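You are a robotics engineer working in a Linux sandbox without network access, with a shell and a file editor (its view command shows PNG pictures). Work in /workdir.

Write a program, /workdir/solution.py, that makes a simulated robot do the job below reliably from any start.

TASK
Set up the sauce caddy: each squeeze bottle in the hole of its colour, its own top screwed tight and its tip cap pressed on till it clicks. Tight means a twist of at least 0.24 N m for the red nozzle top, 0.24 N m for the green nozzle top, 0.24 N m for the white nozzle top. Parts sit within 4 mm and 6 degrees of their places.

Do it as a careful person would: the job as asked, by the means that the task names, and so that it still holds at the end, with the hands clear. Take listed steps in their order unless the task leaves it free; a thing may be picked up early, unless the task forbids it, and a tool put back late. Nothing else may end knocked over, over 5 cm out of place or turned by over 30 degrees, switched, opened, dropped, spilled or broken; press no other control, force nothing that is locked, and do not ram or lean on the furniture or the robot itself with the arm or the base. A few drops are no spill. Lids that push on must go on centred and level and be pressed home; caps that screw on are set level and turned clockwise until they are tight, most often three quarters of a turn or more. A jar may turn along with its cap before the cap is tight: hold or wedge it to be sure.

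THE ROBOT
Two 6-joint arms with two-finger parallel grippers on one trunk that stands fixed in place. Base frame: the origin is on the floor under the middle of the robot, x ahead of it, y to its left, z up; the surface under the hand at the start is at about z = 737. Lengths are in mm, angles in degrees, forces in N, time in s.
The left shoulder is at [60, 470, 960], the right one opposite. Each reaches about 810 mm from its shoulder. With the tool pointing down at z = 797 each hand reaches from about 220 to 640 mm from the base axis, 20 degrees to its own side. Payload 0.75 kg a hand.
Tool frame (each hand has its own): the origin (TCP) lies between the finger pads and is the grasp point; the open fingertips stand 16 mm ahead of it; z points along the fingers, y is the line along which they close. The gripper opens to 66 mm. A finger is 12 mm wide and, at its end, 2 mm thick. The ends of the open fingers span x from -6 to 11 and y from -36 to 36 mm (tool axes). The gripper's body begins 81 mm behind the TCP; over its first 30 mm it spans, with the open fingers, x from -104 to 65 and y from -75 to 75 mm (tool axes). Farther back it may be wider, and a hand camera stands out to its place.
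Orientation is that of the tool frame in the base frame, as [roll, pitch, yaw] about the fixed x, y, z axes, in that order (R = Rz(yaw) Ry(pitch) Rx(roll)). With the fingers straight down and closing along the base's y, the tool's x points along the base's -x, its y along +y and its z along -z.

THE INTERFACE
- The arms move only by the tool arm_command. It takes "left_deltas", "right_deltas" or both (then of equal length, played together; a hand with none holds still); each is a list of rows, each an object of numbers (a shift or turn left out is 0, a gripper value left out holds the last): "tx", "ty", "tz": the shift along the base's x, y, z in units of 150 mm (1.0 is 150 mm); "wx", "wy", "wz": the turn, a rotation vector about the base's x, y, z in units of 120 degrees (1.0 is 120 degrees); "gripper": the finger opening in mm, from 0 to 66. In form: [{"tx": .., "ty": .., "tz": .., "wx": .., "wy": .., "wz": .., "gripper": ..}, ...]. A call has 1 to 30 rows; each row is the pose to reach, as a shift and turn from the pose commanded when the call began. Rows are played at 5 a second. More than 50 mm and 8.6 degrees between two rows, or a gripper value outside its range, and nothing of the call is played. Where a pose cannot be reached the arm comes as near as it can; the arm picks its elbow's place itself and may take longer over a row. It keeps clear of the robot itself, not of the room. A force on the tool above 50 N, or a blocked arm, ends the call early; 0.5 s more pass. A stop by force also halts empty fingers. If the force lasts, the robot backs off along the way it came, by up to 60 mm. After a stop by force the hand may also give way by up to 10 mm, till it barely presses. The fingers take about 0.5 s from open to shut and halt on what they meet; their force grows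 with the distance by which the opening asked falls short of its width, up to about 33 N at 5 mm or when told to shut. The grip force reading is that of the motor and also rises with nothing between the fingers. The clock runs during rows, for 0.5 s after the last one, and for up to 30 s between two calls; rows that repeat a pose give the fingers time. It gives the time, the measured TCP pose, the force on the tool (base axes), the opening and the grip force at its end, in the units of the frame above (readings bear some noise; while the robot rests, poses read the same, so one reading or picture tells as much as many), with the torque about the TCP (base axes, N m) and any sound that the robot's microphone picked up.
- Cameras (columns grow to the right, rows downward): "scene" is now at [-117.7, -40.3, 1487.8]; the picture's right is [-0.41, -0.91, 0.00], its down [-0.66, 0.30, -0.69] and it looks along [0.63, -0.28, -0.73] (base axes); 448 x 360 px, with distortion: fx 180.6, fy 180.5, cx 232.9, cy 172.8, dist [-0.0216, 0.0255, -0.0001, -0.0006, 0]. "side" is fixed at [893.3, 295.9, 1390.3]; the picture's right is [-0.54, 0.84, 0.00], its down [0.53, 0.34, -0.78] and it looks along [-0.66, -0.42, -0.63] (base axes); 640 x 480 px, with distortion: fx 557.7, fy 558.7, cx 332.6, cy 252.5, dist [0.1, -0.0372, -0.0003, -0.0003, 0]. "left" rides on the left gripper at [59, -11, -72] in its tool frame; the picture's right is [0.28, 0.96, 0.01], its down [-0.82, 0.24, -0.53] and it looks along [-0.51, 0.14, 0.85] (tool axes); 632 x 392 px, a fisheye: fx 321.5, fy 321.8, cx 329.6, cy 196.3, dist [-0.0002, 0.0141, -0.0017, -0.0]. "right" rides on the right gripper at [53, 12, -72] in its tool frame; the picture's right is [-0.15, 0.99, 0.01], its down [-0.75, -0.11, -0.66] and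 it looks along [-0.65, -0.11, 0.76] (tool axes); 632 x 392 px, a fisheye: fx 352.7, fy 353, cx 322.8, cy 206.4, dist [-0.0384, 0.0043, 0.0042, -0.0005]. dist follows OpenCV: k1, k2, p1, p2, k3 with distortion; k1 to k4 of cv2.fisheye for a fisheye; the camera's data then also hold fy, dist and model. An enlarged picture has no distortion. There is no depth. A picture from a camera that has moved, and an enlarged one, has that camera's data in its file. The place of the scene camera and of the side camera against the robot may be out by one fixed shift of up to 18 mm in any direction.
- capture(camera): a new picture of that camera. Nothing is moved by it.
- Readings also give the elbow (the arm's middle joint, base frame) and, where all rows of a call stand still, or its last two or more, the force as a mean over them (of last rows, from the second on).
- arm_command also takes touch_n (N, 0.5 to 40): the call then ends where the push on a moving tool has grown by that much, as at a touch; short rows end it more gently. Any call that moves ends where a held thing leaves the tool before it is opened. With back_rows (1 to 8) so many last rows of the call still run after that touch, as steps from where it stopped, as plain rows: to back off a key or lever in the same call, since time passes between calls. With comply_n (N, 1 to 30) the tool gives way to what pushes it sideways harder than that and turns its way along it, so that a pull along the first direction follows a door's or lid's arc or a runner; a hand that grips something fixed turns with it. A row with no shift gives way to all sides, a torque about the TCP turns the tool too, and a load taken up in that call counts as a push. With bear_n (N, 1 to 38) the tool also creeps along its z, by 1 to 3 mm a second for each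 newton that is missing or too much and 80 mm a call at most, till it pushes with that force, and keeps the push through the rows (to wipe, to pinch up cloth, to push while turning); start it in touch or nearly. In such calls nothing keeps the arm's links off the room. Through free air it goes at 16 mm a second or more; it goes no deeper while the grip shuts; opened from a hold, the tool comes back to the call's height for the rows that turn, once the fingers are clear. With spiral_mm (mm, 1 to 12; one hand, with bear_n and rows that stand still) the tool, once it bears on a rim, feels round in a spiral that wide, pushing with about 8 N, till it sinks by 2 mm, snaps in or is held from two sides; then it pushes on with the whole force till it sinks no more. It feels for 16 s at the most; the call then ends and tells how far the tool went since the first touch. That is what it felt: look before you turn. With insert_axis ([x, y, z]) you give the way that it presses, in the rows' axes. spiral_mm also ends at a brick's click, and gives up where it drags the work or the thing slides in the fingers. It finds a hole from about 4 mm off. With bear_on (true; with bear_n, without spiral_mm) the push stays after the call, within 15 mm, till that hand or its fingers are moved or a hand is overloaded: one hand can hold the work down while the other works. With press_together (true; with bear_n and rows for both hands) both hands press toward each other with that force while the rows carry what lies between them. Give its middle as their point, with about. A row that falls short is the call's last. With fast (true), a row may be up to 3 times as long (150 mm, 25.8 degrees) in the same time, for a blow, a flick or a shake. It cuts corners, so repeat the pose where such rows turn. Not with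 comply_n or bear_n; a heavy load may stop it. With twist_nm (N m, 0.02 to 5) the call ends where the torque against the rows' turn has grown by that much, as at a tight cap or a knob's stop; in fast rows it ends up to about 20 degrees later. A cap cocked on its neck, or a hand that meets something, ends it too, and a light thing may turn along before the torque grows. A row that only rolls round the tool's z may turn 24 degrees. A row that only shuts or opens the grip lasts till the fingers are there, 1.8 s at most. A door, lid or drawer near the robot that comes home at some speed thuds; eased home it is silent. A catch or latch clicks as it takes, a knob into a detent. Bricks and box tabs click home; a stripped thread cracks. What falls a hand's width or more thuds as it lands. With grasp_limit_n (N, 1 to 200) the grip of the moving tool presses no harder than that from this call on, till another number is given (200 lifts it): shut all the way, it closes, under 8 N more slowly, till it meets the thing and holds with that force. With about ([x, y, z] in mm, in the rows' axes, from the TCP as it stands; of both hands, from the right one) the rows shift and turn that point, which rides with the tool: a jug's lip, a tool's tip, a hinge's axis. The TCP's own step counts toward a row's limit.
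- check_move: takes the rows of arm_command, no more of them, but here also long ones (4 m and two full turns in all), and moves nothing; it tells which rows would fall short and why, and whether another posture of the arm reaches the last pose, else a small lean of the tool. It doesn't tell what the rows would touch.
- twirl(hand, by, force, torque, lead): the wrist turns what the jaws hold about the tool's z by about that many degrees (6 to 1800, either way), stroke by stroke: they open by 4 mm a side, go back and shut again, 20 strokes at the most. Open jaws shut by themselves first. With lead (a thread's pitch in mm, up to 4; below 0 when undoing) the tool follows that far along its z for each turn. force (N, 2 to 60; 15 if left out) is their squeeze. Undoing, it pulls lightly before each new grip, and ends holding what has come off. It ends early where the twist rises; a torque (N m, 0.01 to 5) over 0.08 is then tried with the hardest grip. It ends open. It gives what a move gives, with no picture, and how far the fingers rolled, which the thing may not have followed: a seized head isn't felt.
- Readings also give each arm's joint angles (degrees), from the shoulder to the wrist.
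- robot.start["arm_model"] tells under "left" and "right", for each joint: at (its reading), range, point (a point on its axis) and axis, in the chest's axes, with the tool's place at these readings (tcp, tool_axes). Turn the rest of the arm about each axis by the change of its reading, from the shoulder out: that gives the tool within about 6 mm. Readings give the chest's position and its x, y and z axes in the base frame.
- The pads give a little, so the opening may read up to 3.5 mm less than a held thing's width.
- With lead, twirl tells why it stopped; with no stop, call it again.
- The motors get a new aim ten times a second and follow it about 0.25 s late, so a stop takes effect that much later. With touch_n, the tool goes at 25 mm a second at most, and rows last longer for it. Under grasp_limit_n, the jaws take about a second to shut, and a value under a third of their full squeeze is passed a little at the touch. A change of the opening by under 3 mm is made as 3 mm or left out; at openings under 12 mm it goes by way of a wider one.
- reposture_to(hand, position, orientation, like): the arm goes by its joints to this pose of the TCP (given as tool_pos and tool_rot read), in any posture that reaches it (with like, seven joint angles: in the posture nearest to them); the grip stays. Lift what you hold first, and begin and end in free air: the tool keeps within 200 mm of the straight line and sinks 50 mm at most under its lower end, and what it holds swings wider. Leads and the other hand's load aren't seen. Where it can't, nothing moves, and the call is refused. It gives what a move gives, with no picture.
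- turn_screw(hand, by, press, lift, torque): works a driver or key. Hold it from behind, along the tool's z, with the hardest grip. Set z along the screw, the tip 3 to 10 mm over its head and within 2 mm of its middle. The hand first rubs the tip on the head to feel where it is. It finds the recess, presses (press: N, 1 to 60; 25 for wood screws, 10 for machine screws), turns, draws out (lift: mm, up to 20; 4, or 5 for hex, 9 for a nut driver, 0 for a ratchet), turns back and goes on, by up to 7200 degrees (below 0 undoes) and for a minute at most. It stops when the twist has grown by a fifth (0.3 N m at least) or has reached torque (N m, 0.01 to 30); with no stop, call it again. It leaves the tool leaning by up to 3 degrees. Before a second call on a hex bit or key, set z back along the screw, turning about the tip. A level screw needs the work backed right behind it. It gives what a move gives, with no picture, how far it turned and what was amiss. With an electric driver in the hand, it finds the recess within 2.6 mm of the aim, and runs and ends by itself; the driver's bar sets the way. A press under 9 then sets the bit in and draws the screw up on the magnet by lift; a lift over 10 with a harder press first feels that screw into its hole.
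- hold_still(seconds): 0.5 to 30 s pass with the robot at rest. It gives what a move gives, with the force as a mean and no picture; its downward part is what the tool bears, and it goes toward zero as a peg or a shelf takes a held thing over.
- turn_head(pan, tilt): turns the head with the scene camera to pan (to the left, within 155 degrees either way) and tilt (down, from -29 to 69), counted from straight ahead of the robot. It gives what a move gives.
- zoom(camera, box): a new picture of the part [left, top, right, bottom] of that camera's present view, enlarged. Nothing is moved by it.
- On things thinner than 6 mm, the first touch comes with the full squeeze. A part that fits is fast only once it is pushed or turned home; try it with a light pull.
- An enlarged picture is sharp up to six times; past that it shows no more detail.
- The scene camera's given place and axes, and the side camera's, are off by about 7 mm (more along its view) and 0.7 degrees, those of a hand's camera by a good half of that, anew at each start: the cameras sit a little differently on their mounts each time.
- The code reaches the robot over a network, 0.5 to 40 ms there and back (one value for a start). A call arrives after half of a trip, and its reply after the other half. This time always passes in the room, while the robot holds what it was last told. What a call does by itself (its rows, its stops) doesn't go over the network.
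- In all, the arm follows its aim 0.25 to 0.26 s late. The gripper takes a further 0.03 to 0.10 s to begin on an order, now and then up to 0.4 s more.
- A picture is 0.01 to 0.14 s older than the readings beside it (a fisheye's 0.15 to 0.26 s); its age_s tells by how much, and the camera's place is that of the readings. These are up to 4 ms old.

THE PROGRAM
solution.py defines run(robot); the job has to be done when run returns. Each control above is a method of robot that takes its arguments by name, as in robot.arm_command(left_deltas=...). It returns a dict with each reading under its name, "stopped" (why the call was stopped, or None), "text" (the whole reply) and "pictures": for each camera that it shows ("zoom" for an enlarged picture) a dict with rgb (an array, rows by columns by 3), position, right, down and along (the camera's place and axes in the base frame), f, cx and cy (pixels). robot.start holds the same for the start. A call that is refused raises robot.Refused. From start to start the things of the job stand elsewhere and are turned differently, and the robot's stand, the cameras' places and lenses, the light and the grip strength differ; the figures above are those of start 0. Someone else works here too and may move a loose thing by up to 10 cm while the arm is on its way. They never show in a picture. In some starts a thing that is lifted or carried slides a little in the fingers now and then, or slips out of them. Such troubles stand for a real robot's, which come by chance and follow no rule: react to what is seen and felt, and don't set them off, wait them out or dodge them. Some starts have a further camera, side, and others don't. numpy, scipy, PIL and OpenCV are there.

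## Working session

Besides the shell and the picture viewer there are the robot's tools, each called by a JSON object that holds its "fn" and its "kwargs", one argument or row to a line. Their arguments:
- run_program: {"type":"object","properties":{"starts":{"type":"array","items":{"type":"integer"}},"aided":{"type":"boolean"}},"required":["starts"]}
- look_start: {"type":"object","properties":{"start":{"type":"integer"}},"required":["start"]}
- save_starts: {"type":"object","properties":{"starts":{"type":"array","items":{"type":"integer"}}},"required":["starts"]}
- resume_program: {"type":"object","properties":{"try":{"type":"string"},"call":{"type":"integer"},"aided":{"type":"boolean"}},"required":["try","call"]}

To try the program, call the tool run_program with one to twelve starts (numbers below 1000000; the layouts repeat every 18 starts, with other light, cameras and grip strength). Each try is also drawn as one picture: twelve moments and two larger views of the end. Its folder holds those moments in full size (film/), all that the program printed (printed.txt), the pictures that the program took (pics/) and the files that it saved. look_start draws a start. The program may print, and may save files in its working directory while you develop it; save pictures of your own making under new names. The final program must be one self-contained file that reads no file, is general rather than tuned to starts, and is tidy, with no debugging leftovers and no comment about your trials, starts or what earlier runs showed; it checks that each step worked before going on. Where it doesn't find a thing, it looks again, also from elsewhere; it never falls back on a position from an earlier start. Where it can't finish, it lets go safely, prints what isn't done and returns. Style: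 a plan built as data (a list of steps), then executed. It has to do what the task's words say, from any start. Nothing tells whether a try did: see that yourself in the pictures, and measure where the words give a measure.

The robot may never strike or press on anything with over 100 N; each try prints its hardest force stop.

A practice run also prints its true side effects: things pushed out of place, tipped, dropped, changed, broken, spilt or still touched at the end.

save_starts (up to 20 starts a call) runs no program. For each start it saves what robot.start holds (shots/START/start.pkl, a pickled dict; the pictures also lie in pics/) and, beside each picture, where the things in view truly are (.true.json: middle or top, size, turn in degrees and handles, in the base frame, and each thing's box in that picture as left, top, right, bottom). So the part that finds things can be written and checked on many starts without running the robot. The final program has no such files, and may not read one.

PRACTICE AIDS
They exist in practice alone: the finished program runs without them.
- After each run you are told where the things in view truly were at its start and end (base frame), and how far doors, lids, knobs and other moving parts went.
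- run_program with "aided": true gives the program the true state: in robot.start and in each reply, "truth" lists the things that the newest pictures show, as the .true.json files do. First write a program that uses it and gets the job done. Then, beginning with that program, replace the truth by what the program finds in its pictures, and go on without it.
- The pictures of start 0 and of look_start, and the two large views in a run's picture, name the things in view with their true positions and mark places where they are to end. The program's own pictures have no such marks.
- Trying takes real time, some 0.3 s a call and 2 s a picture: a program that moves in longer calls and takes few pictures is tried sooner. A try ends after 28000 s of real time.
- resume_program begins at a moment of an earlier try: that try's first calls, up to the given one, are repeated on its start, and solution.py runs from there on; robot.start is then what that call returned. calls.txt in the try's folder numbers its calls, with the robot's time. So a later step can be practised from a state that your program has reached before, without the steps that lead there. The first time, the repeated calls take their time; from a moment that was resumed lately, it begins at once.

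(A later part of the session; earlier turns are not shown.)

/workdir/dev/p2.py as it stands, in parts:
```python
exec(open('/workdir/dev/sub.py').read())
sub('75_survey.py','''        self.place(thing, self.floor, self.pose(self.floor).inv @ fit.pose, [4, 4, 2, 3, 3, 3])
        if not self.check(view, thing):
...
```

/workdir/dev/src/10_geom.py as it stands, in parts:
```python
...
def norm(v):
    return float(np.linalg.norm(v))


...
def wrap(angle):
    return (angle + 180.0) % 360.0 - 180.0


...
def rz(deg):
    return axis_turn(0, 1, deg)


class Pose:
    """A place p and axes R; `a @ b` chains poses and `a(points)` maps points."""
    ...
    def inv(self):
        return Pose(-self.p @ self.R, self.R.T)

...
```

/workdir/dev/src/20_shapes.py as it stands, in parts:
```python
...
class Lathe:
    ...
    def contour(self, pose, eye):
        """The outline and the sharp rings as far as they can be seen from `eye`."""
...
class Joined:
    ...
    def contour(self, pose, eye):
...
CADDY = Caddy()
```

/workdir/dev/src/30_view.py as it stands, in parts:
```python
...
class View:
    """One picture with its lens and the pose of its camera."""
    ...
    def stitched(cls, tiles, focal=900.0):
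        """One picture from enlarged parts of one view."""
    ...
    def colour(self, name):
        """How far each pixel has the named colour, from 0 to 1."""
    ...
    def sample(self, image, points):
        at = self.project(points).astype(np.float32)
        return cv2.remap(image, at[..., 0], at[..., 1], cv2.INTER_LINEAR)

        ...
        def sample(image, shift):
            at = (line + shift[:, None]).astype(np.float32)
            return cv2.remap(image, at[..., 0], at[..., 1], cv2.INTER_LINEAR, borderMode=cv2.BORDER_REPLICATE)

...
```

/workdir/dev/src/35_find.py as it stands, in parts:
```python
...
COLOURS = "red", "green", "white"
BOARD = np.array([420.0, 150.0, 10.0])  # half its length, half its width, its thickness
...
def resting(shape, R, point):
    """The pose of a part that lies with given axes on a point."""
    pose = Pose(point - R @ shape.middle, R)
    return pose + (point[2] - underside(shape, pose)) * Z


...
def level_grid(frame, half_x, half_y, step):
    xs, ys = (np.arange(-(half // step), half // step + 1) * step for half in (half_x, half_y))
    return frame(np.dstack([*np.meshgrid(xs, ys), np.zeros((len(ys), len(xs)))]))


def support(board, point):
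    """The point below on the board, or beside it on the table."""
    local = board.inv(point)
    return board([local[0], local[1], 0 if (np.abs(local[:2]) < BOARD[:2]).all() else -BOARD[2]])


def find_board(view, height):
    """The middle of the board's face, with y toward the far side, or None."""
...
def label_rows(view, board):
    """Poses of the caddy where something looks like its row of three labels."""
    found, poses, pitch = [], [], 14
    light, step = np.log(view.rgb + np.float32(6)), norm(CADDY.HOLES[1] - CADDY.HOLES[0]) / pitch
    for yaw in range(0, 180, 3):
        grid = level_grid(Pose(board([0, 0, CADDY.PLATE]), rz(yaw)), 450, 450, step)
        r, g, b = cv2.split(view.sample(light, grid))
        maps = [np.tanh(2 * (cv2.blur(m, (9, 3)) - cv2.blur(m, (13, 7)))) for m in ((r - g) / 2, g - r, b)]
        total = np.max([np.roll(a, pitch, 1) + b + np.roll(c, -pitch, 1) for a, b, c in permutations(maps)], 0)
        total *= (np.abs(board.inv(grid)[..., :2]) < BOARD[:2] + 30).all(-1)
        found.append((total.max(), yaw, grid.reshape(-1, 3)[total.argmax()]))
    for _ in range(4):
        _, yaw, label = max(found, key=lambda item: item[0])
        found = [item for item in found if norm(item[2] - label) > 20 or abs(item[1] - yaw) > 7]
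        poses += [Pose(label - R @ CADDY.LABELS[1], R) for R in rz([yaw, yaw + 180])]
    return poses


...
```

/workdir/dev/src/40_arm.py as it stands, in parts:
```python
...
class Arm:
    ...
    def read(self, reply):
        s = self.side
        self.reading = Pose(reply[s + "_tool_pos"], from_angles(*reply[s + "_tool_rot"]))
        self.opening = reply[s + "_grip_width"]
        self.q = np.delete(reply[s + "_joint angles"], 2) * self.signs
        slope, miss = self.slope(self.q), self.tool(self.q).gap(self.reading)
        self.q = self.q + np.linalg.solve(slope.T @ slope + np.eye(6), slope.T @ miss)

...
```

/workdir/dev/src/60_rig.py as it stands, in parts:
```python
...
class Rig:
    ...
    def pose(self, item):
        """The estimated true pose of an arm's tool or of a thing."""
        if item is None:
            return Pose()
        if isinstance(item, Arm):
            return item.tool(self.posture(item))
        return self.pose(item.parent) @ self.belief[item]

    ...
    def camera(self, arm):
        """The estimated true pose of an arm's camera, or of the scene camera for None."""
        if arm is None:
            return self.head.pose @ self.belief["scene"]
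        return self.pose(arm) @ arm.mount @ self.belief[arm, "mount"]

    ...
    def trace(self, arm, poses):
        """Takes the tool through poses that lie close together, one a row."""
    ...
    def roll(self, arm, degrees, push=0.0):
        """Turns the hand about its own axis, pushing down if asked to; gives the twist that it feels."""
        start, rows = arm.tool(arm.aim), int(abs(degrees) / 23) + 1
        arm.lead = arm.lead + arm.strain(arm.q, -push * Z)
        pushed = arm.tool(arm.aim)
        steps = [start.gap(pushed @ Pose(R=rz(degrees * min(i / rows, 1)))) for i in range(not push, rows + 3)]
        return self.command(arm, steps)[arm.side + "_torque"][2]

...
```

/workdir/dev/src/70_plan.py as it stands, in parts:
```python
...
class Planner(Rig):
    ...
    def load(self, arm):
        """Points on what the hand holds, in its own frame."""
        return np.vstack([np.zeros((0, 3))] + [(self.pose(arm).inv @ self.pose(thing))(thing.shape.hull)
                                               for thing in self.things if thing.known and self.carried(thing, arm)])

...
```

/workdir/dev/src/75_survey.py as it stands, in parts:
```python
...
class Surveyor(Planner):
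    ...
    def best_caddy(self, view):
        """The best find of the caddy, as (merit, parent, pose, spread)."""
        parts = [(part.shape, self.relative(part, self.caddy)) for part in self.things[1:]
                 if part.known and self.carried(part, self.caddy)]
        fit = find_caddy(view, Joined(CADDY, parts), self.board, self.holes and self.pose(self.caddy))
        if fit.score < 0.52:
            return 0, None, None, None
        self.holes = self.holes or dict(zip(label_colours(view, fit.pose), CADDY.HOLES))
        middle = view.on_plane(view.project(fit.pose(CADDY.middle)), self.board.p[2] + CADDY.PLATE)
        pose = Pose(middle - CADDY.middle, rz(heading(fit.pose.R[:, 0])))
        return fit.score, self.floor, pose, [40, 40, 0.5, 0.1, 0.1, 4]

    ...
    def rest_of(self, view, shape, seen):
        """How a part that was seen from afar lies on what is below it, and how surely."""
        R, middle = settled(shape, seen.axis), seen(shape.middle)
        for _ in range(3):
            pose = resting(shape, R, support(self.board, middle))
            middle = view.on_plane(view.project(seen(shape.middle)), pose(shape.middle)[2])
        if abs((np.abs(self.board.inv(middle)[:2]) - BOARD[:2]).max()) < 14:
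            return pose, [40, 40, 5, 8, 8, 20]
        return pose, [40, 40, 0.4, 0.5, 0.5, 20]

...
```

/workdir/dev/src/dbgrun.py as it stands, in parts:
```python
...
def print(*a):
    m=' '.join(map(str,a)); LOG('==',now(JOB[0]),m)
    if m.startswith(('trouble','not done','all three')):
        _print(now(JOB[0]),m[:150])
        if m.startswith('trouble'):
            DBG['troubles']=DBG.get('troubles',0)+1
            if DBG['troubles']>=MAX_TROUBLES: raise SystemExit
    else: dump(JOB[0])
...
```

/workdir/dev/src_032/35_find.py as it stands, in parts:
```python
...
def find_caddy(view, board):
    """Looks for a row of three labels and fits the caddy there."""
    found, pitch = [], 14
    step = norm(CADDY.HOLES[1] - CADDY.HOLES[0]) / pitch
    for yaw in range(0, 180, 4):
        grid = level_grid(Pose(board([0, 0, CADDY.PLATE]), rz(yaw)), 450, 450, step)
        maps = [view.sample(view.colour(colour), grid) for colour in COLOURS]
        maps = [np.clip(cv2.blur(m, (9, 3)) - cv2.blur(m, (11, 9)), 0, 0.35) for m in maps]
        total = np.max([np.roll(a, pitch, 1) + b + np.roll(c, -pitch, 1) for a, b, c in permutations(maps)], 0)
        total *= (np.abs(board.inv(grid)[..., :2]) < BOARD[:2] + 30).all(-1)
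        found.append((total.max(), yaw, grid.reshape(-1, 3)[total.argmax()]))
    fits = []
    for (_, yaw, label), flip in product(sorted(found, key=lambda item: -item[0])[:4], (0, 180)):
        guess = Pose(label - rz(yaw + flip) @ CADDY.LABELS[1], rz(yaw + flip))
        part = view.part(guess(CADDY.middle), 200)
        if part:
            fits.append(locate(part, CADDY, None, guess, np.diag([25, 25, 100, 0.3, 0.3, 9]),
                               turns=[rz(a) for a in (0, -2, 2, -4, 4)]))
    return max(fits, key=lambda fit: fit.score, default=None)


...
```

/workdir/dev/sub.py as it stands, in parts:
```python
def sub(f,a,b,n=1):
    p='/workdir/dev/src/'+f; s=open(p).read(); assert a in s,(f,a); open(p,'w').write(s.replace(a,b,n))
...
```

```bash
cd /workdir && cat dev/t8.py dev/src/dbg.py dev/src/dbgrun.py dev/build.sh dev/replay.py
```

```text
"""t8.py K [cast]: first survey on the stored panoramas (every 2nd from K)"""
import sys,os,glob,pickle,time
for _f in sorted(glob.glob('/workdir/dev/src/[1-9][0-9]_*.py')): exec(compile(open(_f).read(),_f,'exec'))
P=pickle.load(open('/workdir/dev/pans.pkl','rb')); cast=float(sys.argv[2]) if len(sys.argv)>2 else 0
NAMES={BOTTLE:'%s squeeze bottle',TOP:'%s nozzle top',CAP:'%s tip cap'}
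for S,p in sorted(P.items())[int(sys.argv[1])::2] if not os.environ.get('S') else [(int(s),P[int(s)]) for s in os.environ['S'].split()]:
    gain=np.exp(np.random.default_rng(S).choice([-1,1],3)*cast*[1,0,1][0]*np.array([1,0,1]))
    def dec(t): return dict(t,rgb=np.clip(cv2.imdecode(t['rgb'],1)[...,::-1]*gain,0,255).astype(np.uint8))
    class R:
        start=dict(p['start'],pictures={k:dec(t) for k,t in p['start']['pictures'].items()})
    job=Job(R()); [a.read(dict(p['start'],**p['turn'].get('state',{}))) for a in job.arms]; tiles=[View(dec(t)) for t in p['tiles']]; job.head.pose=tiles[0].pose
    job.panorama=lambda *a: View.stitched(tiles); M={}; _s=job.seek
    def seek(v,t,l): M[t]=_s(v,t,l); return M[t]
    job.seek=seek; t0=time.process_time(); job.survey(); E={}
    for t in job.things:
        T=p['truth'].get('wooden sauce caddy' if t is job.caddy else NAMES[t.shape]%t.colour)
        if T and t.known: E[t]=job.pose(t)([0,0,33] if t is job.caddy else t.shape.middle)-T['centre']
    m=np.median(list(E.values()),0); v=job.panorama(); rank=[i for i,g in enumerate(label_rows(v,job.board)) if job.caddy.known and norm(g.gap(job.pose(job.caddy)))<25][:1]
    print('%2d'%S,'%2.0fs'%(time.process_time()-t0),rank,' '.join('%2d%s'%(100*M[t],'?' if not t.known else '!' if t in E and norm(E[t]-m)>14 else ' ') for t in job.things),'' if tuple(job.holes)==COLOURS else job.holes.keys(),flush=True)


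# ---- dev only
import pickle, time
np.set_printoptions(precision=2, suppress=True, linewidth=200)
class Logged:
    def __init__(s, robot):
        s.robot, s.start, s.Refused = robot, robot.start, robot.Refused; s.state = {}; s.truth = {}; s.n = 0; s.rec('start', {}, robot.start)
    def rec(s, name, kw, r):
        s.state.update({k: v for k, v in r.items() if k.startswith(('left', 'right', 'time'))})
        s.truth.update({t['name']: t for t in r.get('truth') or []}); s.last_truth = {t['name']: t for t in r.get('truth') or []}
        d = {k: v for k, v in r.items() if k != 'pictures'}
        d['pictures'] = {c: {k: (cv2.imencode('.png', v[..., ::-1])[1] if k == 'rgb' else v) for k, v in p.items()} for c, p in r.get('pictures', {}).items()}
        d['state'] = dict(s.state)
        with open('log.pkl', 'ab') as f: pickle.dump((name, kw, d), f)
    def __getattr__(s, name):
        def f(**kw):
            s.n += 1; r = getattr(s.robot, name)(**kw); s.rec(name, kw, r)
            ex = [l for l in r['text'].split('\n') if l and not l.startswith(('left_', 'right_', 'chest', 'head', 'time_s', 'left joints', 'right joints'))] if name not in ('zoom', 'capture') else []
            if r.get('stopped') or ex: LOG('  #%d' % s.n, name, r.get('stopped'), ex)
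            return r
        return f
def LOG(*a):
    with open('log.txt', 'a') as f: f.write(' '.join(map(str, a)) + '\n')
_locate, _observe, _measure = locate, Belief.observe, Rig.measure
DBG = {}
def locate(view, shape, colour, guess, doubt, covers=(), turns=None):
    DBG['args'] = a = view, shape, colour, guess, doubt, covers, turns; DBG['fit'] = _locate(*a); return DBG['fit']
def observe(s, *a):
    DBG['surprise'] = _observe(s, *a); return DBG['surprise']
Belief.observe = observe
def measure(s, view, shape, colour, where, *a, **k):
    DBG['surprise'] = -1; t0 = time.process_time(); r = _measure(s, view, shape, colour, where, *a, **k); f = DBG['fit']; guess = DBG['args'][3]
    DBG['k'] = DBG.get('k', 0) + 1; nm = next((t.name for t in s.things if t.shape is (shape.parts[0][0] if isinstance(shape, Joined) else shape) and t.colour == colour), type(shape).__name__)
    im = np.ascontiguousarray(view.rgb[..., ::-1])
    for pose, col, rad in ((guess, (255, 100, 0), 6), (f.pose, (0, 255, 255) if r else (0, 0, 255), 10)):
        px = view.trace(shape.contour(pose, view.eye), DBG['args'][5])[1]
        for u in px[view.shows(px)]: cv2.circle(im, (int(u[0] * 8), int(u[1] * 8)), rad, col, -1, cv2.LINE_AA, 3)
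    txt = 'v%03d #%d %s %s %s %.2f n%d s%.1f' % (DBG['k'], s.robot.n, view.arm.side if view.arm else 'scene', nm, 'ok' if r else 'FAIL', f.score, view.shows(px).sum(), DBG['surprise'])
    cv2.putText(im, txt, (4, 20), 0, .6, (0, 0, 0), 4); cv2.putText(im, txt, (4, 20), 0, .6, (255, 255, 0), 1); cv2.imwrite('v%03d.jpg' % DBG['k'], im)
    with open('fits.pkl', 'ab') as fh:
        pickle.dump(dict(k=DBG['k'], n=s.robot.n, name=nm, colour=colour, cam=(view.pose.p, view.pose.R), guess=(guess.p, guess.R), fit=(f.pose.p, f.pose.R), doubt=DBG['args'][4], score=f.score, ok=bool(r),
                         covers=[(next((n for n, v in globals().items() if v is sh), getattr(sh,'opening',None)), p.p, p.R) for sh, p in DBG['args'][5]], turns=DBG['args'][6],
                         shape=next((n for n, v in globals().items() if v is shape), None), parts=[(next(n for n, v in globals().items() if v is sh), p.p, p.R) for sh, p in getattr(shape, 'parts', [])]), fh)
    LOG('   ', txt, 'moved', centred(shape, guess).gap(centred(shape, f.pose)).round(1), 'd%.0f' % norm(f.pose(shape.middle) - view.eye), '%.1fs' % (time.process_time() - t0))
    return r
Rig.measure = measure

_settle=Rig.settle
def settle(s,arm,pose,across,along,tilt,axis=None,point=(0,0,0),tries=6):
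    n0=s.robot.n; g0=(s.pose(arm)@Pose(point)).gap(pose@Pose(point)); r=_settle(s,arm,pose,across,along,tilt,axis,point,tries)
    LOG('    settle',arm.side,(across,along,tilt),g0[:3].round(1),'->',(s.pose(arm)@Pose(point)).gap(pose@Pose(point)).round(1),'in',s.robot.n-n0,'miss %.1f'%r); return r
Rig.settle=settle
import io, base64, zlib, copy
def _ids(): return {id(v):k for k,v in globals().items() if isinstance(v,(Lathe,Caddy)) or (isinstance(v,type) and v.__module__==Pose.__module__)}
def dump(rig,*more):
    ids=_ids()
    class Pk(pickle.Pickler):
        def persistent_id(s,o): return 'robot' if isinstance(o,Logged) else 'none' if isinstance(o,np.ndarray) and o.size>60000 else ids.get(id(o))
    b=io.BytesIO(); Pk(b).dump((rig,rig.robot.n,rig.robot.truth,DBG.get('k',0))+more); open('ck_%d.txt'%rig.robot.n,'w').write('CK=%r\n'%base64.b64encode(zlib.compress(b.getvalue())))
    LOG('checkpoint',rig.robot.n)
def restore(robot):
    rb=Logged(robot)
    class Up(pickle.Unpickler):
        def persistent_load(s,k): return rb if k=='robot' else None if k=='none' else globals()[k]
    rig,rb.n,rb.truth,DBG['k'],*more=Up(io.BytesIO(zlib.decompress(base64.b64decode(CK)))).load(); return (rig,*more)

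NAMES={BOTTLE:'%s squeeze bottle',TOP:'%s nozzle top',CAP:'%s tip cap'}
def now(job): return '#%d t%.0f'%(job.robot.n,job.robot.state.get('time_s',0))
def err(job,thing):
    t=job.robot.last_truth.get('wooden sauce caddy' if thing.shape is CADDY else NAMES[thing.shape]%thing.colour)
    if t and 'centre' in t: return 'err %s tilt %s/%.1f'%((job.pose(thing)([0,0,33] if thing.shape is CADDY else thing.shape.middle)-t['centre']).round(1),t.get('tilt'),angle(job.pose(thing).axis,Z))
    return ''
def traced(cls,name,before=None,after=None):
    f=getattr(cls,name)
    def g(s,*a,**k):
        if before: LOG('  '+now(s),name,before(s,*a,**k))
        r=f(s,*a,**k)
        if after: LOG('  '+now(s),name,'->',after(s,r,*a,**k))
        return r
    setattr(cls,name,g)
def rel(P): return '%s lean %.1f'%(P.p.round(1),angle(P.axis,Z))
traced(Handler,'take',lambda s,t,w:'%s %s c%.0f q%s tilt %.0f'%(t.name,w.arm.side,w.cost,w.postures[1].round(),angle(w.arm.tool(w.postures[1]).axis,-Z)),lambda s,r,t,w:'width %.1f'%w.arm.opening)
traced(Handler,'shift',lambda s,t,w:t.name)
traced(Handler,'let_go',lambda s,t,p:'%s at %s q%s'%(t.name,rel(s.pose(p).inv@s.pose(t)),t.parent.q.round()))
traced(Handler,'check_hold',None,lambda s,r,a,t:'%s slid %.1f mid %s ax %s w%.1f'%(t.name,r,s.belief[t](t.shape.middle).round(1),s.belief[t].axis.round(2),a.opening))
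traced(Fitter,'sits_on',None,lambda s,r,t,b,h:'%s %s %s (<%.1f)'%(r,t.name,rel(s.relative(t,b)),h))
traced(Fitter,'stroke',None,lambda s,r,a,t:'twist %.2f q5 %.0f h %.1f'%(r,a.q[5],s.belief[t].p[2]))
traced(Fitter,'push',None,lambda s,r,a,*x:'F %d clicks %d'%(r,s.clicks))
traced(Surveyor,'seek',None,lambda s,r,v,t,l:'%s %.2f %s'%(t.name,r,r>l and (t.parent.name,s.middle(t).round(),err(s,t))))
traced(Surveyor,'inspect',None,lambda s,r,t:'%s %s ax %s'%(t.name,s.middle(t).round(),s.pose(t).axis.round(2)))
traced(Surveyor,'calibrate',None,lambda s,r,a:'%s %s'%(a.side,s.belief[a,'error']))
traced(Planner,'travel',None,lambda s,r,a,g:'%s %s'%(a.side,g.round()))
_spot,_watch,SP=Surveyor.spot,Surveyor.watch,[]
def spot(s,view,thing,pose):
    r=_spot(s,view,thing,pose); SP.append('%s:%s'%(thing.name[0]+thing.name.split()[-1][0],'-' if r is None else '%d/%d'%(100*r,100*thing.clarity)))
    if r is not None and r<0.75*thing.clarity:
        im=np.ascontiguousarray(view.rgb[...,::-1]); im=cv2.resize(im,None,fx=2,fy=2)
        for u in view.trace(s.figure(thing).contour(pose,view.eye),s.covers(thing,view.arm))[1]: cv2.circle(im,(int(u[0]*16+4),int(u[1]*16+4)),6,(255,0,255),-1,cv2.LINE_AA,3)
        cv2.imwrite('w%04d_%s.jpg'%(s.robot.n,SP[-1][:2]),im)
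    return r
def watch(s):
    SP.clear(); n=s.robot.n; t0=time.process_time()
    try: _watch(s)
    finally: LOG('    watch',s.robot.n-n,'%.1fs'%(time.process_time()-t0),*SP)
Surveyor.spot,Surveyor.watch=spot,watch
_sight=Rig.sight
def sight(s,arm,thing,**k):
    r=_sight(s,arm,thing,**k); e=err(s,thing)
    if e: LOG('       ',e)
    return r
Rig.sight=sight
_trace=Rig.trace
def trace(s,arm,poses):
    r=_trace(s,arm,poses); t=s.held(arm)
    LOG('  '+now(s),'trace short by',s.pose(arm).gap(poses[-1]).round(1),'F',r[arm.side+'_force'],'hole '+rel(s.hole(t).inv@s.pose(t)) if t and t.shape is BOTTLE else ''); return r
Rig.trace=trace
_roll=Rig.roll
def roll(s,arm,degrees,*a,**k):
    return _roll(s,arm,degrees,*a,**k)
Rig.roll=roll
_print=print; JOB=[]
def print(*a):
    m=' '.join(map(str,a)); LOG('==',now(JOB[0]),m)
    if m.startswith(('trouble','not done','all three')):
        _print(now(JOB[0]),m[:150])
        if m.startswith('trouble'):
            DBG['troubles']=DBG.get('troubles',0)+1
            if DBG['troubles']>=MAX_TROUBLES: raise SystemExit
    else: dump(JOB[0])
_init=Job.__init__
def init(s,robot): _init(s,robot); JOB.append(s)
Job.__init__=init
_run=run; MAX_TROUBLES=6
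def run(robot):
    try:
        if 'CK' in globals():
            job,=restore(robot); JOB.append(job); plan=make_plan(job); execute(job,plan); attempt(job,job.clear_hands); print('not done:',[s.title for s in plan if not s.done()])
        else: _run(Logged(robot))
    except SystemExit: _print('gave up')
    except Exception:
        import traceback; LOG(traceback.format_exc()); _print(traceback.format_exc()[-400:])
_push=Fitter.push
def push(s,arm,*a):
    _c=s.command; p0=arm.reading; o=s.other(arm); o0=o.reading
    def c(*a,**k):
        r=_c(*a,**k); LOG('      push F',r[arm.side+'_force'],'d',p0.gap(arm.reading).round(1),'w',arm.opening,'other',o0.gap(o.reading)[:3].round(1),r[o.side+'_force']); return r
    s.command=c
    try: return _push(s,arm,*a)
    finally: del s.command
Fitter.push=push
#!/bin/bash
# build.sh final | dbg [extra files...]
cd /workdir
case "$1" in
  final) cat dev/src/[1-9][0-9]_*.py > solution.py ;;
  dbg) shift; cat dev/src/[1-9][0-9]_*.py dev/src/dbg.py dev/src/dbgrun.py "$@" > solution.py ;;
esac
python3 -m py_compile solution.py && wc -l solution.py
"""python3 dev/replay.py RUN START : replays a run's replies into the present solution.py (in /tmp/replay) while the calls agree in name"""
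import sys,os,glob,pickle,cv2
d=glob.glob(f'/workdir/runs/{int(sys.argv[1]):03d}_start{sys.argv[2]}')[0]; src=open('/workdir/solution.py').read()
os.makedirs('/tmp/replay',exist_ok=True); os.chdir('/tmp/replay'); [os.remove(f) for f in glob.glob('*')]
fh=open(d+'/log.pkl','rb')
def nxt(name):
    try: n,kw,r=pickle.load(fh)
    except EOFError: print('end of log at',name); os._exit(0)
    if n!=name: print('diverged',n,name); os._exit(0)
    for p in r.get('pictures',{}).values(): p['rgb']=cv2.imdecode(p['rgb'],1)[...,::-1].copy()
    return r
class R:
    class Refused(Exception): pass
    def __init__(s): s.start=nxt('start')
    def __getattr__(s,n): return lambda **kw: nxt(n)
G={'__name__':'sol'}; exec(compile(src,'solution.py','exec'),G); G['run'](R())
```

```bash
cd /workdir && cat > dev/t9.py <<'EOF'
"""rank of the true caddy among label-row peaks for several map formulas"""
import sys,os,glob,pickle,time
for _f in sorted(glob.glob('/workdir/dev/src/[1-9][0-9]_*.py')): exec(compile(open(_f).read(),_f,'exec'))
P=pickle.load(open('/workdir/dev/pans.pkl','rb')); cast=float(sys.argv[2]) if len(sys.argv)>2 else 0
def rows(view,board):
    F={k:[] for k in 'abcd'}; pitch=14; step=82/14
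    for yaw in range(0,180,3):
        grid = level_grid(Pose(board([0, 0, CADDY.PLATE]), rz(yaw)), 450, 450, step)
        ok=(np.abs(board.inv(grid)[..., :2]) < BOARD[:2] + 30).all(-1)
        base=[view.sample(view.colour(c), grid) for c in COLOURS]
        r,g,b=cv2.split(np.log(view.sample(view.rgb,grid)+np.float32(6)))
        hp=lambda m,k=(11,9): cv2.blur(m,(9,3))-cv2.blur(m,k)
        def side(m):
            c=cv2.blur(m,(9,3)); s=cv2.blur(m,(9,1)); e=cv2.blur(m,(1,3))
            return c-(np.roll(s,3,0)+np.roll(s,-3,0)+np.roll(e,7,1)+np.roll(e,-7,1))/4
        V=dict(a=[np.clip(hp(m),0,.35) for m in base], b=[np.sqrt(np.clip(hp(m),0,.35)) for m in base],
               c=[np.sqrt(np.clip(side(m),0,.6)) for m in base],
               d=[np.clip(hp(m),0,.35)+.5*np.tanh(2*hp(n,(13,7))) for m,n in zip(base,((r-g)/2,g-r,b))])
        for k,maps in V.items():
            total = np.max([np.roll(a, pitch, 1) + b + np.roll(c, -pitch, 1) for a, b, c in permutations(maps)], 0)*ok
            F[k].append((total.max(), yaw, grid.reshape(-1, 3)[total.argmax()]))
    out={}
    for k,found in F.items():
        out[k]=[]
        for _ in range(6):
            s, yaw, label = max(found, key=lambda item: item[0])
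            found = [item for item in found if norm(item[2] - label) > 20 or abs(wrap(2*(item[1] - yaw))) > 14]
            out[k].append((s,yaw,label))
    return out
for S,p in sorted(P.items())[int(sys.argv[1])::2]:
    gain=np.exp(np.random.default_rng(S).choice([-1,1],3)*cast*np.array([1,0,1]))
    def dec(t): return dict(t,rgb=np.clip(cv2.imdecode(t['rgb'],1)[...,::-1]*gain,0,255).astype(np.uint8))
    v=View.stitched([View(dec(t)) for t in p['tiles']]); board=find_board(v,747); T=p['truth']['wooden sauce caddy']
    yaw=T.get('turn',T.get('yaw')); lab=np.array(T['centre'])+rz(yaw)@[0,-36.8,18]
    o=rows(v,board); line='%2d'%S
    for k,L in o.items():
        r=[i for i,(s,y,l) in enumerate(L) if norm((l-lab)[:2])<45 and abs(wrap(2*(y-yaw)))<14]
        line+=' | %s %s %.2f/%.2f'%(k,r[0] if r else '-',L[r[0]][0] if r else 0,max(s for i,(s,y,l) in enumerate(L) if norm((l-lab)[:2])>=45 or i==5))
    print(line,flush=True)
EOF
export OMP_NUM_THREADS=1; (python3 dev/t9.py 0 > /tmp/a.txt 2>&1 & python3 dev/t9.py 1 > /tmp/b.txt 2>&1; wait); sort -n /tmp/a.txt /tmp/b.txt
```

```text
 0 | a 0 0.95/0.66 | b 0 1.69/1.36 | c 0 2.13/1.90 | d 0 1.65/1.26
 1 | a 0 0.96/0.62 | b 0 1.70/1.33 | c 0 2.25/1.85 | d 0 1.72/1.32
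 2 | a 0 1.02/0.67 | b 0 1.75/1.26 | c 0 2.25/1.73 | d 0 1.79/1.28
 3 | a 0 1.01/0.65 | b 0 1.74/1.31 | c 0 2.30/1.80 | d 0 1.77/1.29
 4 | a 0 0.89/0.75 | b 0 1.63/1.45 | c 0 2.11/1.94 | d 0 1.71/1.49
 5 | a 0 1.01/0.66 | b 0 1.74/1.36 | c 0 2.32/1.89 | d 0 1.79/1.31
 6 | a 0 0.77/0.71 | b 0 1.50/1.45 | c 1 1.96/1.81 | d 0 1.59/1.22
 7 | a 0 0.83/0.64 | b 0 1.57/1.27 | c 0 2.06/1.67 | d 0 1.52/1.21
 8 | a 0 1.02/0.70 | b 0 1.75/1.43 | c 0 2.32/1.99 | d 0 1.91/1.37
 9 | a 0 0.74/0.61 | b 0 1.47/1.34 | c 0 2.04/1.90 | d 1 1.27/1.33
10 | a 0 1.01/0.70 | b 0 1.74/1.44 | c 0 2.32/2.12 | d 0 1.85/1.40
11 | a 0 0.97/0.62 | b 0 1.70/1.23 | c 0 2.22/1.76 | d 0 1.75/1.37
12 | a 0 1.01/0.83 | b 0 1.74/1.57 | c 0 2.27/2.04 | d 0 1.82/1.39
13 | a 2 0.73/0.90 | b 2 1.47/1.63 | c - 0.00/2.08 | d 3 1.36/1.61
14 | a 0 0.94/0.86 | b 0 1.68/1.60 | c 0 2.31/2.02 | d 0 1.62/1.51
15 | a 0 0.96/0.70 | b 0 1.69/1.26 | c 0 2.27/1.91 | d 0 1.69/1.38
16 | a 0 1.01/0.70 | b 0 1.74/1.27 | c 0 2.31/1.80 | d 0 1.88/1.47
17 | a 0 0.91/0.70 | b 0 1.65/1.37 | c 0 2.11/1.81 | d 0 1.62/1.32
20 | a 1 0.83/1.05 | b 1 1.56/1.77 | c - 0.00/2.32 | d 1 1.51/1.91
22 | a 0 0.89/0.70 | b 0 1.62/1.41 | c 0 2.10/2.02 | d 0 1.62/1.31
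23 | a 0 0.97/0.68 | b 0 1.71/1.31 | c 0 2.28/1.89 | d 0 1.76/1.41
24 | a 0 0.90/0.71 | b 0 1.63/1.44 | c 0 2.11/1.99 | d 0 1.74/1.35
26 | a 0 0.93/0.68 | b 0 1.67/1.40 | c 0 2.15/1.96 | d 0 1.74/1.31
27 | a 0 0.71/0.64 | b 0 1.45/1.38 | c 0 2.07/1.87 | d 0 1.28/1.17
30 | a 1 0.82/0.84 | b 1 1.56/1.57 | c 0 2.06/2.01 | d 0 1.56/1.47
31 | a 0 0.93/0.87 | b 0 1.66/1.60 | c 0 2.23/2.11 | d 0 1.76/1.64
32 | a 1 0.83/0.86 | b 1 1.58/1.59 | c 0 2.20/1.91 | d 1 1.42/1.46
33 | a 0 0.99/0.70 | b 0 1.72/1.29 | c 0 2.25/1.97 | d 0 1.84/1.42
34 | a 0 1.03/0.70 | b 0 1.76/1.28 | c 0 2.31/1.86 | d 0 1.81/1.44
35 | a 0 1.02/0.65 | b 0 1.75/1.38 | c 0 2.25/1.78 | d 0 1.80/1.31
```

```bash
cd /workdir && cat > /tmp/e.py <<'EOF'
exec(open('/workdir/dev/sub.py').read())
f='35_find.py'
sub(f,'''    light, step = np.log(view.rgb + np.float32(6)), norm(CADDY.HOLES[1] - CADDY.HOLES[0]) / pitch
''','''    step = norm(CADDY.HOLES[1] - CADDY.HOLES[0]) / pitch
''')
sub(f,'''        r, g, b = cv2.split(view.sample(light, grid))
        maps = [np.tanh(2 * (cv2.blur(m, (9, 3)) - cv2.blur(m, (13, 7)))) for m in ((r - g) / 2, g - r, b)]
''','''        maps = [view.sample(view.colour(colour), grid) for colour in COLOURS]
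        maps = [np.clip(cv2.blur(m, (9, 3)) - cv2.blur(m, (11, 9)), 0, 0.35) for m in maps]
''')
sub(f,'''    for _ in range(4):
        _, yaw, label''','''    for _ in range(6):
        _, yaw, label''')
sub('75_survey.py','if fit.score < 0.52:','if fit.score < 0.58:')
EOF
cat dev/sub.py; python3 /tmp/e.py && export OMP_NUM_THREADS=1; (python3 dev/t8.py 0 > /tmp/a.txt 2>&1 & python3 dev/t8.py 1 > /tmp/b.txt 2>&1; wait); sort -n /tmp/a.txt /tmp/b.txt
```

```text
def sub(f,a,b,n=1):
    p='/workdir/dev/src/'+f; s=open(p).read(); assert a in s,(f,a); open(p,'w').write(s.replace(a,b,n))
def cut(f,a,b,new):
    p='/workdir/dev/src/'+f; s=open(p).read(); i=s.index(a); j=s.index(b,i) if b else len(s); open(p,'w').write(s[:i]+new+s[j:])
 0 28s [1] 83  69  32  67! 75  74  56  59  66  51  
 1 25s [1] 84  74  75  63  73  75  41  57  78  56  
 2 24s [1] 80  71  71  61  74  73  52  65  56  42  
 3 24s [1] 81  73  58  67  79  77  66  61  65  50  
 4 26s [1] 82  58  52  54  69  70  47  73  65  44  
 5 26s [1] 78  76  64  65  74  81  38  66  63  48  
 6 25s [1] 79  67  67  60  75  11? 44  66  79  51  
 7 39s [1] 77  73  47  46  67  71  11? 61  63  38  
 8 23s [1] 84  65  79  66  72  80  45  74  75  39  
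 9 30s [0] 77  77  76  61  67  67  26  57  53  38  
10 24s [1] 80  75  66  64  73  80  57  59  61  39  
11 29s [1] 81  69  38  63  75  78  64  69  78  44  
12 24s [1] 82  72  69  60  74  74  59  65  77  38  
13 26s [5] 77  73  52  63  74  73  59  62  59  55  
14 25s [0] 80  57  75  61  78  77  52  79  72  49  
15 24s [1] 84  67  75  64  72  76  58  76  79  53  
16 37s [1] 84  68  47  62  77  80  35  57  79  22  
17 24s [1] 81  77  56! 62  72  73  51  70  76  46  
20 24s [1] 84  67  70  65  77  73  52  64  55  43  
22 30s [1] 83  50  49  57  70  71  43  63  61  43  
23 24s [1] 78  75  68  61  74  77  60  70  62  57  
24 27s [1] 83  65  67  63  77  12? 47  61  63  63  
26 24s [1] 79  68  50  60  69  79  48  70  74  47  
27 25s [0] 78  79  70  66  69  72  37  64  62  43  
30 26s [3] 79  69  66  58  68  75  60  51  57  49  
31 26s [1] 82  73  70  67  76  75  52  72  64  56  
32 25s [0] 77  69  64  56  73  74  48  74  76  41  
33 25s [1] 83  73  79  60  70  77  63  73  79  44  
34 27s [1] 80  72  71  62  77  74  49  54  77  28  
35 24s [1] 85  78  77  62  78  78  62  71  77  56  
```

```bash
cd /workdir && cat > /tmp/t8v.py <<'EOF'
src=open('/workdir/dev/t8.py').read()
src+='''
    im=np.ascontiguousarray(v.rgb[...,::-1]); v.pose=job.camera(None)
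    for t in job.things:
        if t.known:
            for u in v.trace(t.shape.contour(job.pose(t),v.eye),())[1]: cv2.circle(im,(int(u[0]*8),int(u[1]*8)),5,(255,0,255),-1,cv2.LINE_AA,3)
            if t in E: print(t.name,(E[t]-m).round(), t.parent.name)
    cv2.imwrite('/tmp/s%d.png'%S,im)
'''
exec(src)
EOF
export OMP_NUM_THREADS=1; (S=0 python3 /tmp/t8v.py 0 & S=17 python3 /tmp/t8v.py 0; wait)
```

```text
17 24s [1] 81  77  56! 62  72  73  51  70  76  46  
caddy [3. 4. 3.] face of the board
red bottle [2. 7. 6.] face of the board
green bottle [16. 15. -7.] face of the board
white bottle [1. 4. 1.] face of the board
red top [0. 2. 0.] face of the board
green top [-0. -6.  0.] face of the board
white top [-6. -5. -0.] face of the board
red cap [ -3.  -6. -10.] face of the board
green cap [-5. -2. -0.] face of the board
white cap [-6. -2. -0.] face of the board
 0 29s [1] 83  69  32  67! 75  74  56  59  66  51  
caddy [-0.  0.  2.] face of the board
red bottle [ 3.  2. -1.] face of the board
green bottle [ 2.  3. -0.] face of the board
white bottle [ 13.   3. -10.] face of the board
red top [0. 1. 0.] face of the board
green top [-0. -3.  0.] face of the board
white top [-0. -1.  0.] face of the board
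red cap [ 1. -0. -0.] face of the board
green cap [-1. -1. -0.] face of the board
white cap [-2. -1.  0.] face of the board
```

View /tmp/s0.png

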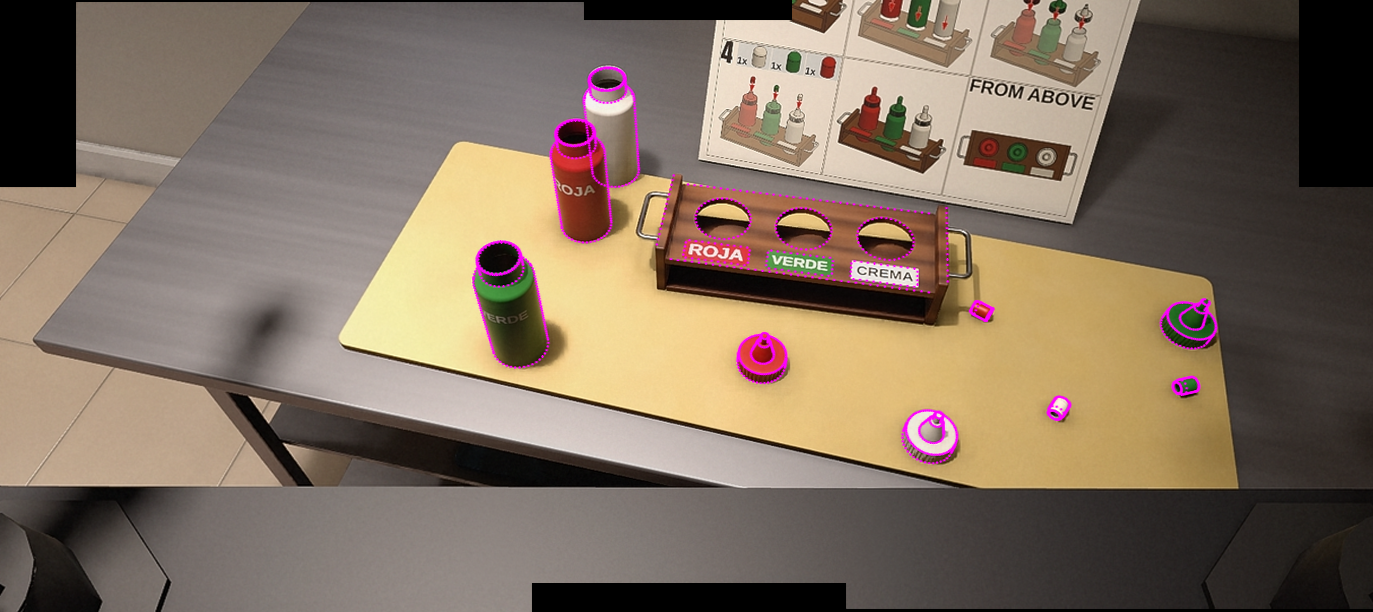

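```bash
cd /workdir && cat > /tmp/e.py <<'EOF'
exec(open('/workdir/dev/sub.py').read())
f='35_find.py'
sub(f,'''def support(board, point):
    """The point below on the board, or beside it on the table."""
    local = board.inv(point)
    return board([local[0], local[1], 0 if (np.abs(local[:2]) < BOARD[:2]).all() else -BOARD[2]])
''','''def support(board, point, overhang=0.0):
    """The point below on the board, or beside it on the table."""
    local = board.inv(point)
    return board([local[0], local[1], 0 if (np.abs(local[:2]) < BOARD[:2] + overhang).all() else -BOARD[2]])
''')
sub('75_survey.py','pose = resting(shape, R, support(self.board, middle))','pose = resting(shape, R, support(self.board, middle, 0.7 * shape.radius))')
sub('75_survey.py','''        if abs((np.abs(self.board.inv(middle)[:2]) - BOARD[:2]).max()) < 14:''','''        if -14 < (np.abs(self.board.inv(middle)[:2]) - BOARD[:2]).max() < 10 + shape.radius:''')
EOF
python3 /tmp/e.py; export OMP_NUM_THREADS=1; (S=0 python3 /tmp/t8v.py 0 | head -5 & S=17 python3 /tmp/t8v.py 0 | head -5; wait); dev/build.sh dbg && python3 dev/replay.py 33 6; tail -5 /tmp/replay/log.txt; python3 dev/replay.py 32 6; tail -5 /tmp/replay/log.txt
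```

```text
17 24s [1] 81  77  56  62  71  70  51  70  76  45  
caddy [5. 4. 1.] face of the board
red bottle [4. 8. 4.] face of the board
green bottle [ 6. 11.  2.] face of the board
white bottle [1. 5. 2.] face of the board
 0 29s [1] 83  69  32  67  75  74  56  58  66  51  
caddy [-0.  0.  2.] face of the board
red bottle [ 3.  2. -1.] face of the board
green bottle [ 2.  3. -0.] face of the board
white bottle [3. 2. 0.] face of the board
2438 solution.py
  #10 t10 seek -> green cap 0.80 ('face of the board', array([ 360., -173.,  754.]), 'err [11.4 -1.  -4. ] tilt 90/90.0')
    v009 #10 scene white cap ok 0.64 n122 s2.6 moved [ 0.8 -0.3 -1.1  6.7 -4.1  0.3] d939 0.1s
  #10 t10 seek -> white cap 0.53 ('face of the board', array([ 438., -216.,  754.]), 'err [11.9 -0.4 -4.2] tilt 90/89.7')
== #10 t10 learn how the arms truly stand
checkpoint 10
== #10 t10 learn how the arms truly stand
checkpoint 10
  #13 t49 travel -> left [-57.  10. 111.  62.  25. 101.]
    watch 1 0.3s cc:27/79
== #14 t49 trouble: the caddy is not where it should be
```

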